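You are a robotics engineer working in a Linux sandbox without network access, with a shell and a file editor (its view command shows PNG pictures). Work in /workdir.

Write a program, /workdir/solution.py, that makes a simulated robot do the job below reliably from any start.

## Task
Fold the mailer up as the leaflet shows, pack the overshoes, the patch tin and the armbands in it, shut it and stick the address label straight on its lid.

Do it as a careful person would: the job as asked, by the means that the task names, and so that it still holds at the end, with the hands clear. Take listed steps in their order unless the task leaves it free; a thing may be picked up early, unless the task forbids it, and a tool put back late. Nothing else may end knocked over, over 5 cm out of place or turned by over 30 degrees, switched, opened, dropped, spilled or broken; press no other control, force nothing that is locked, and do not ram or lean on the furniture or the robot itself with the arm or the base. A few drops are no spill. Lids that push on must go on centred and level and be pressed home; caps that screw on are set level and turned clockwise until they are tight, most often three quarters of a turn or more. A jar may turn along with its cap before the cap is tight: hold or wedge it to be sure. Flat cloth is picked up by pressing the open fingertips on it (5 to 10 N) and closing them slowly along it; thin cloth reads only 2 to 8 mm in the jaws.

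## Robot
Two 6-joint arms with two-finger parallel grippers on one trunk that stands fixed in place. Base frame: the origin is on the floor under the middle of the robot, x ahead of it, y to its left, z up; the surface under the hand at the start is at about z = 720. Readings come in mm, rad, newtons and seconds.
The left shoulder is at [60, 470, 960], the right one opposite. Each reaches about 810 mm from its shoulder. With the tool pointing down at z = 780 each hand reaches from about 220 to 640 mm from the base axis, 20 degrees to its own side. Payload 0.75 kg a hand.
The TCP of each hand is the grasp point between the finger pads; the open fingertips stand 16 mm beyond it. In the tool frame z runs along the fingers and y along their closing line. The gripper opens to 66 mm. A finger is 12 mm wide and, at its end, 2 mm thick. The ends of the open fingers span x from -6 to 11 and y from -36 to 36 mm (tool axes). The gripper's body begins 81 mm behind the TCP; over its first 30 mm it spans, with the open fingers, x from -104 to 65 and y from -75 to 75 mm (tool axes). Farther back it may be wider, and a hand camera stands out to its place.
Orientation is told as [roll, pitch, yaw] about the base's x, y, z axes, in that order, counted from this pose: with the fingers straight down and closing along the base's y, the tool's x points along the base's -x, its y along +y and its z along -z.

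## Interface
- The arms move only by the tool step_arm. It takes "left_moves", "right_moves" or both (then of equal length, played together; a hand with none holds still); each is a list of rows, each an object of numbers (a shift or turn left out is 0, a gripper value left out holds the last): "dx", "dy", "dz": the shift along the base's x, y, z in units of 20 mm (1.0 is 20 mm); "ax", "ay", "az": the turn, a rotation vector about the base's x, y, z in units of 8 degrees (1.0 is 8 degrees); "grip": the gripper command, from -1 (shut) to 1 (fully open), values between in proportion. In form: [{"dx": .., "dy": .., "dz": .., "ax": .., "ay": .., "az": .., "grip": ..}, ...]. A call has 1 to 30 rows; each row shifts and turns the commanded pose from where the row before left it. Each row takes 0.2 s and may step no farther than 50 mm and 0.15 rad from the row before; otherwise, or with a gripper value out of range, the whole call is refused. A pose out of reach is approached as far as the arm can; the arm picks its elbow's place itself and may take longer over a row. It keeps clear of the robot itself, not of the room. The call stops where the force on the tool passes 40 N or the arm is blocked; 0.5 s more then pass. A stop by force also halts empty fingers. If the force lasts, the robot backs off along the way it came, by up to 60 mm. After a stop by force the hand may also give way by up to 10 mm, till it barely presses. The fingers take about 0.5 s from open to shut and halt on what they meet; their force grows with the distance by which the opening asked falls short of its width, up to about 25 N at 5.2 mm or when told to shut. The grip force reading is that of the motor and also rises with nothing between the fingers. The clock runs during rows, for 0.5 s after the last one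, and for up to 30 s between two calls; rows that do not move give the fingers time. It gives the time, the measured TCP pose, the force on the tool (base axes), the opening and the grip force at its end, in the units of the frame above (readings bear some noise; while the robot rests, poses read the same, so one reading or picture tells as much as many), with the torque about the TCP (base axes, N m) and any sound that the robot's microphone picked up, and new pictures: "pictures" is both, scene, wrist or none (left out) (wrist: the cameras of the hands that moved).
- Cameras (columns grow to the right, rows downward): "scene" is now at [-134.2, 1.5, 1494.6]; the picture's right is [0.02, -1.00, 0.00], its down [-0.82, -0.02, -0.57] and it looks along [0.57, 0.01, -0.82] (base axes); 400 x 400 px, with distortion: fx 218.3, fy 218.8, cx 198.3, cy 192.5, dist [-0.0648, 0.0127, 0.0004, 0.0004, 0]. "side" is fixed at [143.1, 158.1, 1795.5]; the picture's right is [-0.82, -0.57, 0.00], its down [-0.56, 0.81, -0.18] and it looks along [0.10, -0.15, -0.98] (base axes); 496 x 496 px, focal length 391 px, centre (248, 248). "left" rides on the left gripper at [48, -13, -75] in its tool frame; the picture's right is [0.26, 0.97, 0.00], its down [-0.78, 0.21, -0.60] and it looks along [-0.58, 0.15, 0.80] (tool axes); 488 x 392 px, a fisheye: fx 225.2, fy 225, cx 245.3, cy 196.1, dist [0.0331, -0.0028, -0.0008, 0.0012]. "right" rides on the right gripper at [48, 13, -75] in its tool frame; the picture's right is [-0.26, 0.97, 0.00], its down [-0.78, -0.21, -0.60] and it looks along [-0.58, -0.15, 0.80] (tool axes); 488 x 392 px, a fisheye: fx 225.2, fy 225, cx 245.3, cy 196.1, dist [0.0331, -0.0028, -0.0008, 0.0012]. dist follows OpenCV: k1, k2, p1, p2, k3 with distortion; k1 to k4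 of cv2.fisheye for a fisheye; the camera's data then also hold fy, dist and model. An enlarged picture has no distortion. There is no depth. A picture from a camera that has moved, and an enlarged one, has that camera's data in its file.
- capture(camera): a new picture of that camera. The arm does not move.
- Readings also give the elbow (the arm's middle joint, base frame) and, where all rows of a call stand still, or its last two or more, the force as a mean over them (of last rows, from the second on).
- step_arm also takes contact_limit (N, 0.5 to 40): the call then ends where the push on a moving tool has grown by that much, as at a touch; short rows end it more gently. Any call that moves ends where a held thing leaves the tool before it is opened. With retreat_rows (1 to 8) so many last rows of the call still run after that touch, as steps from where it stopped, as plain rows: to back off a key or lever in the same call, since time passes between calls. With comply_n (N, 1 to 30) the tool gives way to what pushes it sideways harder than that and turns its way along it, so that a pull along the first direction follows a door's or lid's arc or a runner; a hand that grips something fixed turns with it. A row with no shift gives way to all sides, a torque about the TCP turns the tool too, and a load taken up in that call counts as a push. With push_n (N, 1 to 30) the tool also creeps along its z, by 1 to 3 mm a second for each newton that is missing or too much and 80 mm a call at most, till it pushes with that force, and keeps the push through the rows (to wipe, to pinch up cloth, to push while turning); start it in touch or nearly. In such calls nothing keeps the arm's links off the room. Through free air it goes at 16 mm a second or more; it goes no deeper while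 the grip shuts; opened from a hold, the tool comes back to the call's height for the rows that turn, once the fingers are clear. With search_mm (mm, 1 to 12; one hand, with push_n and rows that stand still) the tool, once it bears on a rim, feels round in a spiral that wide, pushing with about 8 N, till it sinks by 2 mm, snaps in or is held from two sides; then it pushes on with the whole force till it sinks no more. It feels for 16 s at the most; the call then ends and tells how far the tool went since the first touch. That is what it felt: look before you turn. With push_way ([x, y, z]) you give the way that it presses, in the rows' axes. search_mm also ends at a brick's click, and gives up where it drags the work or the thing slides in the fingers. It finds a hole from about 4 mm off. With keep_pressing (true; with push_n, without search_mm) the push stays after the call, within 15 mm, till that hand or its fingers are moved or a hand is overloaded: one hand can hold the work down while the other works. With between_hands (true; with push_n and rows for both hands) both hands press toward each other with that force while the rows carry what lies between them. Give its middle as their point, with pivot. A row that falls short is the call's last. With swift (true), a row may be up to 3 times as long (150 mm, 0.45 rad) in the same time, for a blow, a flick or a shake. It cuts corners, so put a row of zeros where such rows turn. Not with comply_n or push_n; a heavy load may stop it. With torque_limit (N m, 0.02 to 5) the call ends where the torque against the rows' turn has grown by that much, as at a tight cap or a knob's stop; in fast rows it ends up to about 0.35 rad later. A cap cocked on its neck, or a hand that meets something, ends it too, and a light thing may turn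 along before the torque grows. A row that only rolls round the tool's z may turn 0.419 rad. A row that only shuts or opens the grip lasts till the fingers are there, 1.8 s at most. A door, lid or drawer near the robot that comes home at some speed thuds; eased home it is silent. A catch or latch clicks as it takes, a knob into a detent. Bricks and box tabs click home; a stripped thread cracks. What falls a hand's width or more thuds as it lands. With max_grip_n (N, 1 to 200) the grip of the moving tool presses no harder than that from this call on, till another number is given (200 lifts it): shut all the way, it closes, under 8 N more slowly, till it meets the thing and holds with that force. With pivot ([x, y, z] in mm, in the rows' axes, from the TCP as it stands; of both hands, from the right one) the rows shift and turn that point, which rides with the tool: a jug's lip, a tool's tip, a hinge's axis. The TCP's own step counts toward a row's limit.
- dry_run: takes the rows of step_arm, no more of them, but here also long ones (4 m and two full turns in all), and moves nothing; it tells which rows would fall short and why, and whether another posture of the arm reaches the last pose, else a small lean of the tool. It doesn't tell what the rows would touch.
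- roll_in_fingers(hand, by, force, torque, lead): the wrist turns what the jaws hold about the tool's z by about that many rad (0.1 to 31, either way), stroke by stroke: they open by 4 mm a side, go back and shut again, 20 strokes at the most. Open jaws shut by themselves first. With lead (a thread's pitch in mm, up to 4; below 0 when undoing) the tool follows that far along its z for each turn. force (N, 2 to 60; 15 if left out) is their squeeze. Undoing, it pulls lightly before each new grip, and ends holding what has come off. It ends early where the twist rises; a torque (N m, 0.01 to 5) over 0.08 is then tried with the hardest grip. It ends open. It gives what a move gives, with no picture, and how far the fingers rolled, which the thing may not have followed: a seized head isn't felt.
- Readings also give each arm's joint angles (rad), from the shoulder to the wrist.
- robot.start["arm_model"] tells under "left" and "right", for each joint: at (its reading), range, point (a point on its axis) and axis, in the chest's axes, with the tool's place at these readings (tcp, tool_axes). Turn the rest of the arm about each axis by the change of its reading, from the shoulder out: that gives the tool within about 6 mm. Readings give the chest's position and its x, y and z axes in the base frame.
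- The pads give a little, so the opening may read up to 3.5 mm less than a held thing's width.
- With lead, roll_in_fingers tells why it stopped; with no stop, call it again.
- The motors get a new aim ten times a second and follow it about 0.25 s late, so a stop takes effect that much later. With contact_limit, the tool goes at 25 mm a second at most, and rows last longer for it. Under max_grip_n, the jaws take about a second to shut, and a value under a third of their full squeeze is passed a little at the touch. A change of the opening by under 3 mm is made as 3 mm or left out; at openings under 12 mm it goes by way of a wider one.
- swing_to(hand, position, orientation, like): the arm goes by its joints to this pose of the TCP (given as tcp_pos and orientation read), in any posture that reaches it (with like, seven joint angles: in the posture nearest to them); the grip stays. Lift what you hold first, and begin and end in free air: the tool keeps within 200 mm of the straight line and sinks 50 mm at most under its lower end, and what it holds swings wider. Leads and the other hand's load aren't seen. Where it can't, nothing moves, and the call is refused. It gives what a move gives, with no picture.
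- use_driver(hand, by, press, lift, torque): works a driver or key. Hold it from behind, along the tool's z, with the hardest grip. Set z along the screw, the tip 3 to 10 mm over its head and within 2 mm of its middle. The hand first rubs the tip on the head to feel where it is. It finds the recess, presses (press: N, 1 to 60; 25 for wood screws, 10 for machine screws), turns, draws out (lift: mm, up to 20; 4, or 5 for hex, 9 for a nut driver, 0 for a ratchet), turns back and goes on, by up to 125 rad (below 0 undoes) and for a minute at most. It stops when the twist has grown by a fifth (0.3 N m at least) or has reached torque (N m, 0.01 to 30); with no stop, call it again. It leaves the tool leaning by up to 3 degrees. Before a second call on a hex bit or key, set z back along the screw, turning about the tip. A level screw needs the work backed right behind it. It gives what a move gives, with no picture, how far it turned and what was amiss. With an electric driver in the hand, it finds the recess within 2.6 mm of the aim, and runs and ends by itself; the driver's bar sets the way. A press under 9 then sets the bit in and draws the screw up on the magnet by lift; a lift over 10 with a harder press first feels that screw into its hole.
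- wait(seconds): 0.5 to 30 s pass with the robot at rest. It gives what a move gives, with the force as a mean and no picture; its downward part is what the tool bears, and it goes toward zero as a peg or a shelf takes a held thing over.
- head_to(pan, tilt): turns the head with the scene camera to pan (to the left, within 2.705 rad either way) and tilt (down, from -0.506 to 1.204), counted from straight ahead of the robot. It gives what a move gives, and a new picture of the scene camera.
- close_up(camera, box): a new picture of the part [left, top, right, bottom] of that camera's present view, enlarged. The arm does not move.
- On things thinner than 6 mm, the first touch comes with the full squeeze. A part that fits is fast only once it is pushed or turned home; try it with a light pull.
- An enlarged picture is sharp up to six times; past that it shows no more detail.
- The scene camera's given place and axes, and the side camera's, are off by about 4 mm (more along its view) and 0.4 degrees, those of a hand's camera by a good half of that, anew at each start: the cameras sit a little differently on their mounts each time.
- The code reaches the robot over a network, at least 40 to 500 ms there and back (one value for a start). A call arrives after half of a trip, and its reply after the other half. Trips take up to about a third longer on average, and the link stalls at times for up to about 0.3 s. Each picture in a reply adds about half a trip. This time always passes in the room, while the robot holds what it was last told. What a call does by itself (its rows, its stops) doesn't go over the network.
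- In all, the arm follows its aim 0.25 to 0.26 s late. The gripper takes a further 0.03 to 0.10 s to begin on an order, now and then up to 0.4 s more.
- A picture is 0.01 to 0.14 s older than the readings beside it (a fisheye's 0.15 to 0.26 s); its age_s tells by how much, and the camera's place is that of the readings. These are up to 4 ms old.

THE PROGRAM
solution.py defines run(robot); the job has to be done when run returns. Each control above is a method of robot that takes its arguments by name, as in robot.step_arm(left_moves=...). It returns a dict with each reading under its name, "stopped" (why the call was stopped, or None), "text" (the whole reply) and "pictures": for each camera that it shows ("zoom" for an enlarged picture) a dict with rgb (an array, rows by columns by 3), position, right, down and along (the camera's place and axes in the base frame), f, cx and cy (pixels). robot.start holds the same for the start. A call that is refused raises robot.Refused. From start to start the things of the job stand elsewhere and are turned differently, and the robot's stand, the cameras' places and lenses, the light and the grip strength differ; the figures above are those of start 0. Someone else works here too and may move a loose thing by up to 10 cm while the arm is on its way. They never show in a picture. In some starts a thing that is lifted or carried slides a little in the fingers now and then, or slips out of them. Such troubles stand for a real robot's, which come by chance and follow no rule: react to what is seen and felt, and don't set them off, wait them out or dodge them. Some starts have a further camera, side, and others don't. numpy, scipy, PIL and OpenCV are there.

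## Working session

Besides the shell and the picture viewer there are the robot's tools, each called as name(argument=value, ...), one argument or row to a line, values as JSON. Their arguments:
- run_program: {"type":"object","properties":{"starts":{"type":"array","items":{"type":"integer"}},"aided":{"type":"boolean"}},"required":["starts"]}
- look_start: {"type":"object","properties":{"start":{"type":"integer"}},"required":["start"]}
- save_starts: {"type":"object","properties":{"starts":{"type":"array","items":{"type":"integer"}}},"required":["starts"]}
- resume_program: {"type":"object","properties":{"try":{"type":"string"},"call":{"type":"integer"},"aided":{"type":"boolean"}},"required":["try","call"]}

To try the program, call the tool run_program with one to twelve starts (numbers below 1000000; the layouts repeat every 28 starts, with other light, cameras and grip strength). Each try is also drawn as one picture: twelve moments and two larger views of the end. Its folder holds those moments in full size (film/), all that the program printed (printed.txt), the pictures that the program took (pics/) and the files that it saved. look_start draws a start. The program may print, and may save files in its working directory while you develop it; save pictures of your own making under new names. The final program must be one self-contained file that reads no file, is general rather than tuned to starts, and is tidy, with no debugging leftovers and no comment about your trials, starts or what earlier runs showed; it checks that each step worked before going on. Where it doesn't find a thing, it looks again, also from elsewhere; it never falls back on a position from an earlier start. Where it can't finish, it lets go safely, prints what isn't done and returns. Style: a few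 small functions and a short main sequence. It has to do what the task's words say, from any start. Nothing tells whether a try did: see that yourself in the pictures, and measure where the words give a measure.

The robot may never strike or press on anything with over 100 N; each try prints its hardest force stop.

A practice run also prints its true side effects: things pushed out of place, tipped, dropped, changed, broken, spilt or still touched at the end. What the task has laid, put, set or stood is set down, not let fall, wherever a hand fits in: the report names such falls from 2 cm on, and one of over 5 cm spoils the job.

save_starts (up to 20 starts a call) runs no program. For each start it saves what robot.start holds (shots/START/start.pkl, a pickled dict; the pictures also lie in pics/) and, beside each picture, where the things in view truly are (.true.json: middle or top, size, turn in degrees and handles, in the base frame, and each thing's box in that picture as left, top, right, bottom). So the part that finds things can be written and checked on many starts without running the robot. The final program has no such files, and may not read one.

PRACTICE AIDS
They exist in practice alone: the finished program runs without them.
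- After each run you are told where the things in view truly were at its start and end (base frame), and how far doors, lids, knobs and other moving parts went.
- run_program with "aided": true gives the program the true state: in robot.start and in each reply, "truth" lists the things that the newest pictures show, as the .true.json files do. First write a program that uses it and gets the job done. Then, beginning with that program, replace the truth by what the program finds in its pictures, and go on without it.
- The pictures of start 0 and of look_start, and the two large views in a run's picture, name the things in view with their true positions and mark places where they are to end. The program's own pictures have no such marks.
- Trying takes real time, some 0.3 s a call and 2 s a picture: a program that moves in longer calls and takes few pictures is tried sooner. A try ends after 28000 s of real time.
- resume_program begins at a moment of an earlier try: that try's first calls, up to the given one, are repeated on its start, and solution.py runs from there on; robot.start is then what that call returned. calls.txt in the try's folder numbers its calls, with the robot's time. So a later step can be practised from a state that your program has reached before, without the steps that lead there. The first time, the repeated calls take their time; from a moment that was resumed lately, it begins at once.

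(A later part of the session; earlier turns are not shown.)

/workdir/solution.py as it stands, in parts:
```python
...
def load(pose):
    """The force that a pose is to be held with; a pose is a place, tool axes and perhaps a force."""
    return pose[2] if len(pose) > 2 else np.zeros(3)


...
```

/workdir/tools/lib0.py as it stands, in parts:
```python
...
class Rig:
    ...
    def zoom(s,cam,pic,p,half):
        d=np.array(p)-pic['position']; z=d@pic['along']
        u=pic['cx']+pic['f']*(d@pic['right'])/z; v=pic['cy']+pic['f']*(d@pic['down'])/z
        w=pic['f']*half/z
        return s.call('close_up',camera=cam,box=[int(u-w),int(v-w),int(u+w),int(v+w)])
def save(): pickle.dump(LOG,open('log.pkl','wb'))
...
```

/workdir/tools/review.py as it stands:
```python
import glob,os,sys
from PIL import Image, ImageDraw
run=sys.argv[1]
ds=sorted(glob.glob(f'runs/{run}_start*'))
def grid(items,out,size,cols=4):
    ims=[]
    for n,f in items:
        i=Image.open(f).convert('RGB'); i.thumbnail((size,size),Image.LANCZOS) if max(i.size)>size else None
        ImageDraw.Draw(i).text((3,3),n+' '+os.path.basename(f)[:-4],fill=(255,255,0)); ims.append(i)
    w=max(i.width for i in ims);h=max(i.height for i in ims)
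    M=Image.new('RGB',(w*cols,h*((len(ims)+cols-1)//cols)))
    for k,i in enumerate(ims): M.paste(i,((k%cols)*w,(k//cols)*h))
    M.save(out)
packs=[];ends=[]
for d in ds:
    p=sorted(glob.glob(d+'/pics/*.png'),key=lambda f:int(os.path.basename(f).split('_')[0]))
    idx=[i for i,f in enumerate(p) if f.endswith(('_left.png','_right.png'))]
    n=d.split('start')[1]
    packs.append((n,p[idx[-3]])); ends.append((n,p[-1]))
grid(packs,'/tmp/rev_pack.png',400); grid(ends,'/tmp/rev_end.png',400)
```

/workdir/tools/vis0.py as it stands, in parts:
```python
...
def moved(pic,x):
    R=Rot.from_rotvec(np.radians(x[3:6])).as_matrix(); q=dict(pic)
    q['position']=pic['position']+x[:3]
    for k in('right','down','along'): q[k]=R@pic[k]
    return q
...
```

```bash
cd /workdir && python3 tools/review.py 131 | tail -15; md5sum solution.py /tmp/clean_131.py runs/131_start3044/solution.py; grep -n -E "^(import|from) " solution.py; grep -n -i -E "open\(|pickle|truth|note\(|debug|trial|aided|start[0-9]|checkpoint|imwrite|\.save\(" solution.py; tail -32 solution.py; cat > /tmp/mv.py <<'E'
import glob, json, sys
sys.path.insert(0,'tools')
from PIL import Image, ImageDraw
rows=[]
for s in (3041,3044):
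    fs=sorted(glob.glob(f'runs/131_start{s}/pics/*zoom.json'))
    out=[]
    for f in fs:
        j=json.load(open(f)); n=int(f.split('/')[-1][:3])
        if 370<n<520 and j['along'][1]>0.2: out.append(f[:-4]+'png')
    rows.append(out[:5]); print(out)
W=Image.new('RGB',(5*320,2*320))
for r,fs in enumerate(rows):
    for c,f in enumerate(fs):
        im=Image.open(f).convert('RGB').resize((320,320)); ImageDraw.Draw(im).text((3,3),f[14:18]+' '+f[-12:-4],fill=(255,255,0)); W.paste(im,(320*c,320*r))
W.save('/tmp/moved.png')
E
python3 /tmp/mv.py
```

```text
936fd71154aebb81f9ff5a072c67b4d5  solution.py
936fd71154aebb81f9ff5a072c67b4d5  /tmp/clean_131.py
936fd71154aebb81f9ff5a072c67b4d5  runs/131_start3044/solution.py
6:import cv2
7:import numpy as np
8:from scipy.ndimage import binary_fill_holes, map_coordinates
9:from scipy.optimize import least_squares
10:from scipy.spatial.transform import Rotation
            return step[0](rig, *step[1:])
        except Trouble as why:
            print(f"Trying to {words}: {why}.")
    raise Trouble("it did not work in four tries")


def give_up(rig):
    """Put back what a hand still carries, and leave the work alone."""
    try:
        withdraw(rig)
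        for hand, pose in list(rig.taken.items()):
            rig.swing(**{hand: shifted(pose, vec(0, 0, 90))})
            rig.work(**{hand: shifted(pose, vec(0, 0, 2))})
            rig.grip(**{hand: 66 if hand == "left" else 20})
            del rig.taken[hand]
            withdraw(rig)
    except Trouble as why:
        print(f"Could not withdraw: {why}.")


def run(robot):
    rig, left = Rig(robot), list(STEPS)
    try:
        survey(rig)
        while left:
            attempt(rig, *left[0])
            left.pop(0)
        withdraw(rig)
        print("The mailer is folded, packed, shut and labelled.")
    except Exception as why:
        give_up(rig)
        print(f"Stopped: {why}. Not done: " + "; ".join(words for words, _, _ in left) + ".")
[]
[]
```

View /tmp/rev_end.png

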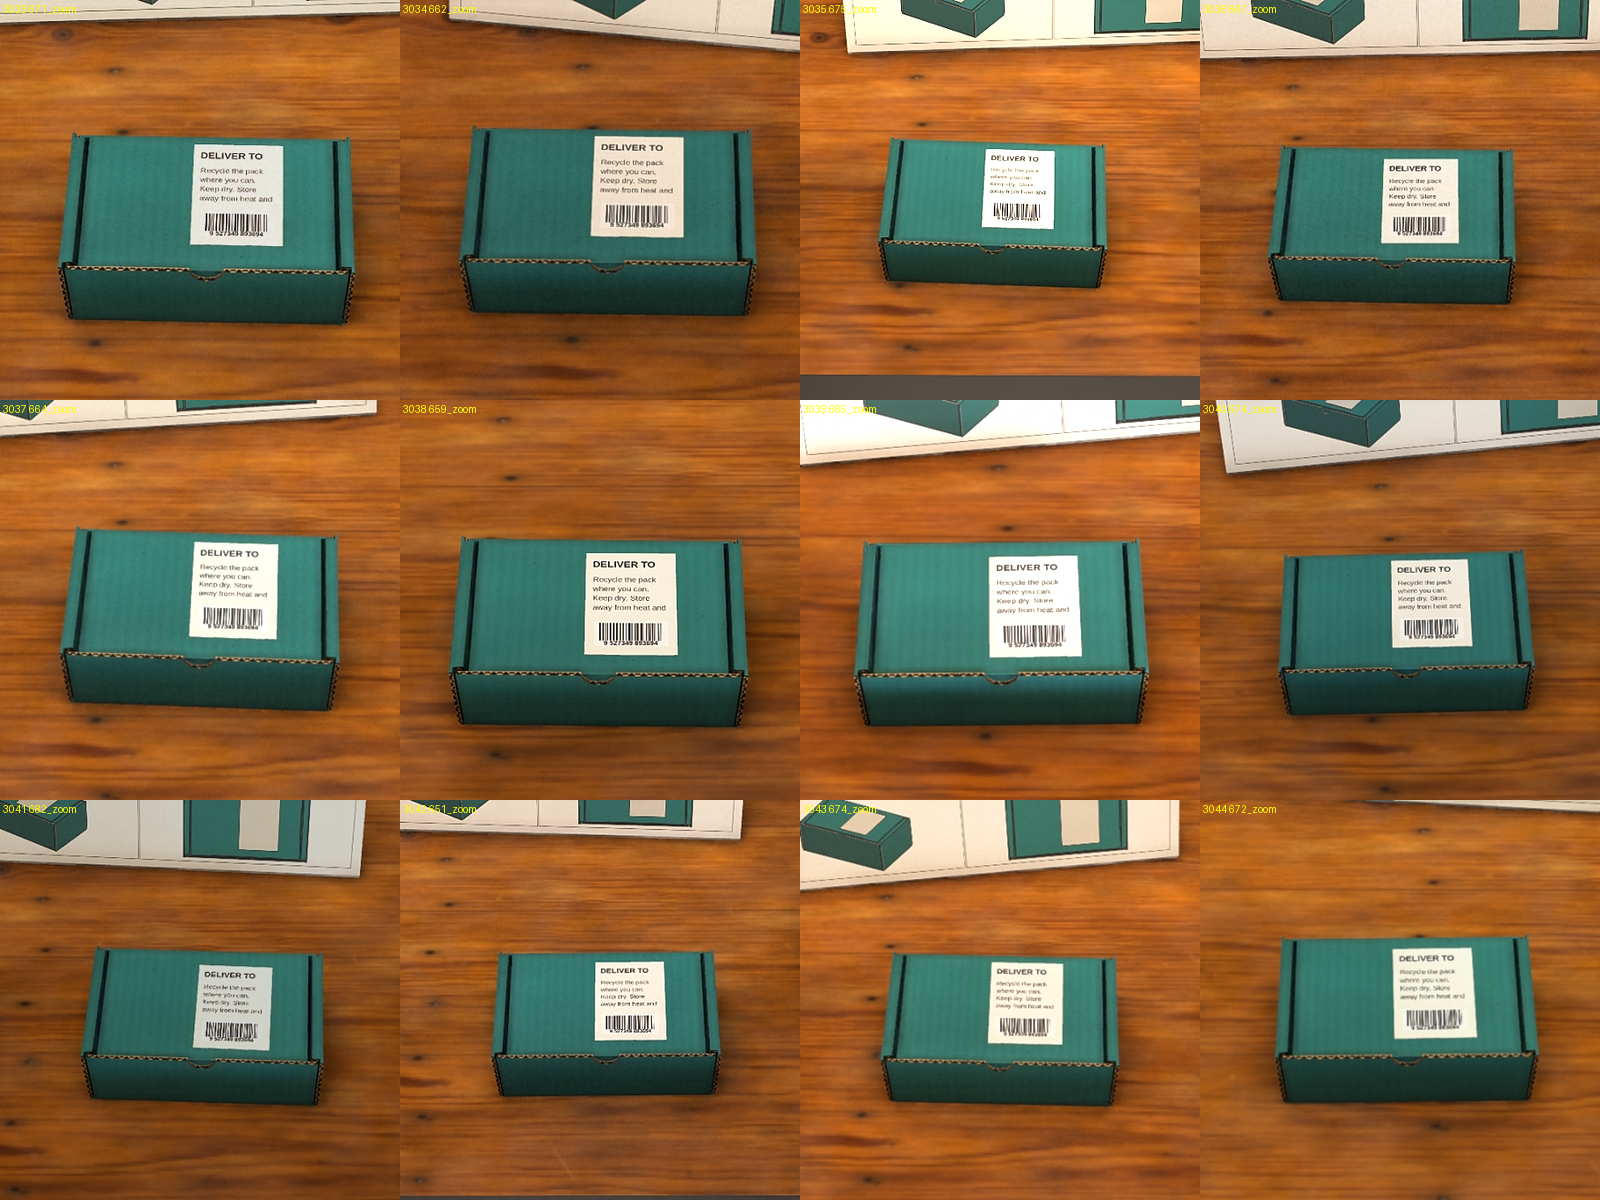

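View /tmp/rev_pack.png

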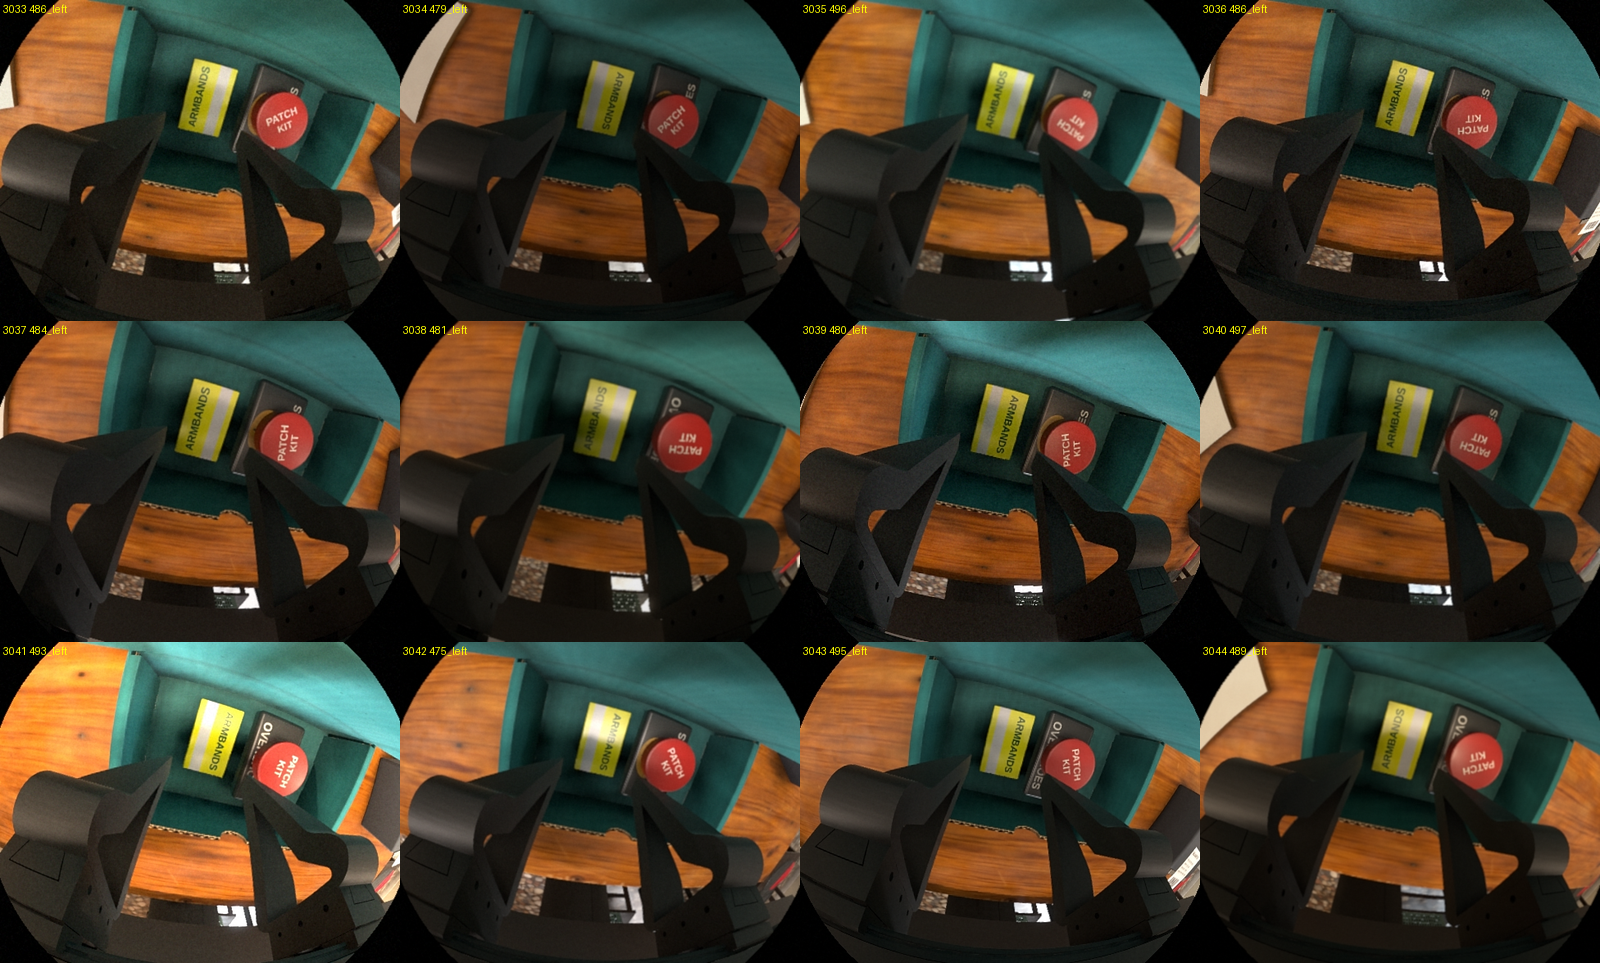

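View /tmp/moved.png

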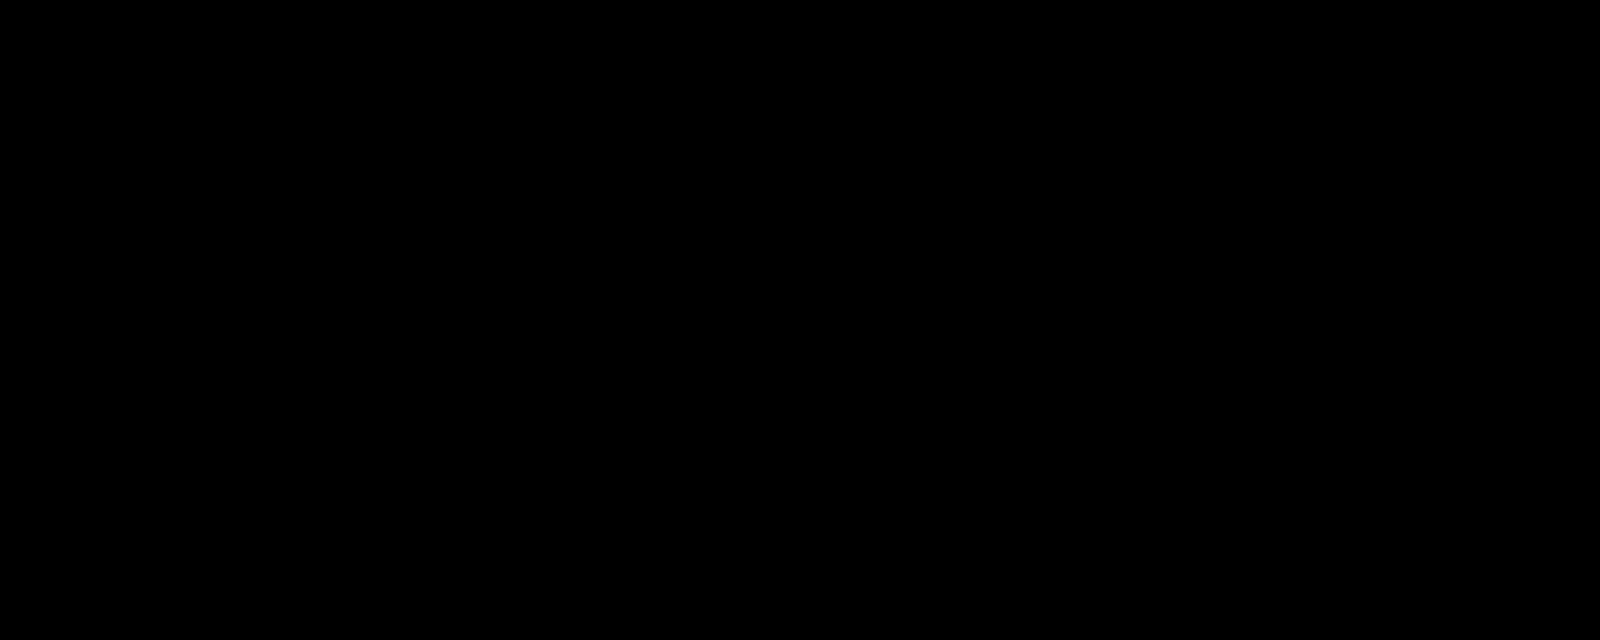

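```bash
cd /workdir && cat > /tmp/mv.py <<'E'
import glob, json
import numpy as np
from PIL import Image, ImageDraw
def focal(j):
    for k in ('f','fx','focal','focal_px'):
        if k in j: return j[k]
rows=[]
for s in (3041,3044):
    fs=[f for f in sorted(glob.glob(f'runs/131_start{s}/pics/*zoom.json')) if 370<int(f.split('/')[-1][:3])<500]
    js=[json.load(open(f)) for f in fs]
    if s==3041: print(js[0])
    F=np.array([focal(j) for j in js],float)
    rows.append([f[:-4]+'png' for f,x in zip(fs,F) if x<1.15*F.min()][:5]); print(rows[-1])
W=Image.new('RGB',(4*400,2*400))
for r,fs in enumerate(rows):
    for c,f in enumerate(fs[:4]):
        im=Image.open(f).convert('RGB').resize((400,400)); ImageDraw.Draw(im).text((3,3),f[14:18]+' '+f[-12:-4],fill=(255,255,0)); W.paste(im,(400*c,400*r))
W.save('/tmp/moved.png')
E
python3 /tmp/mv.py
```

```text
{'position': [-135.3, -0.1, 1488.9], 'right': [-0.0002, -1.0, -0.0001], 'down': [-0.8418, 0.0002, -0.5398], 'along': [0.5398, -0.0001, -0.8418], 'f': 929.4, 'cx': 265.1, 'cy': 296.4, 'age_s': 0.022}
['runs/131_start3041/pics/395_zoom.png', 'runs/131_start3041/pics/426_zoom.png', 'runs/131_start3041/pics/456_zoom.png', 'runs/131_start3041/pics/469_zoom.png']
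['runs/131_start3044/pics/388_zoom.png', 'runs/131_start3044/pics/416_zoom.png', 'runs/131_start3044/pics/432_zoom.png', 'runs/131_start3044/pics/464_zoom.png']
```

View /tmp/moved.png

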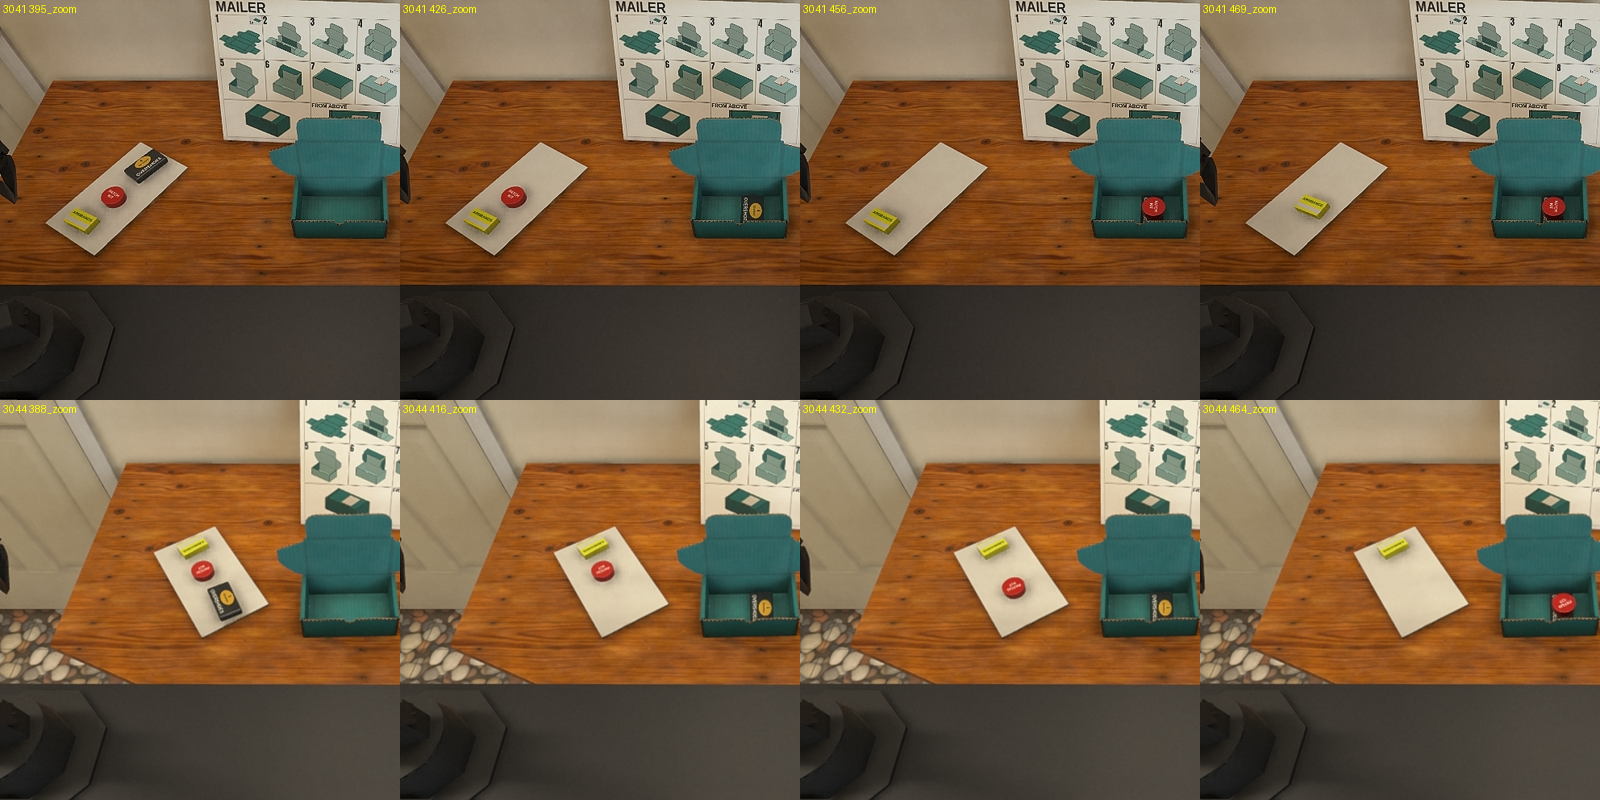

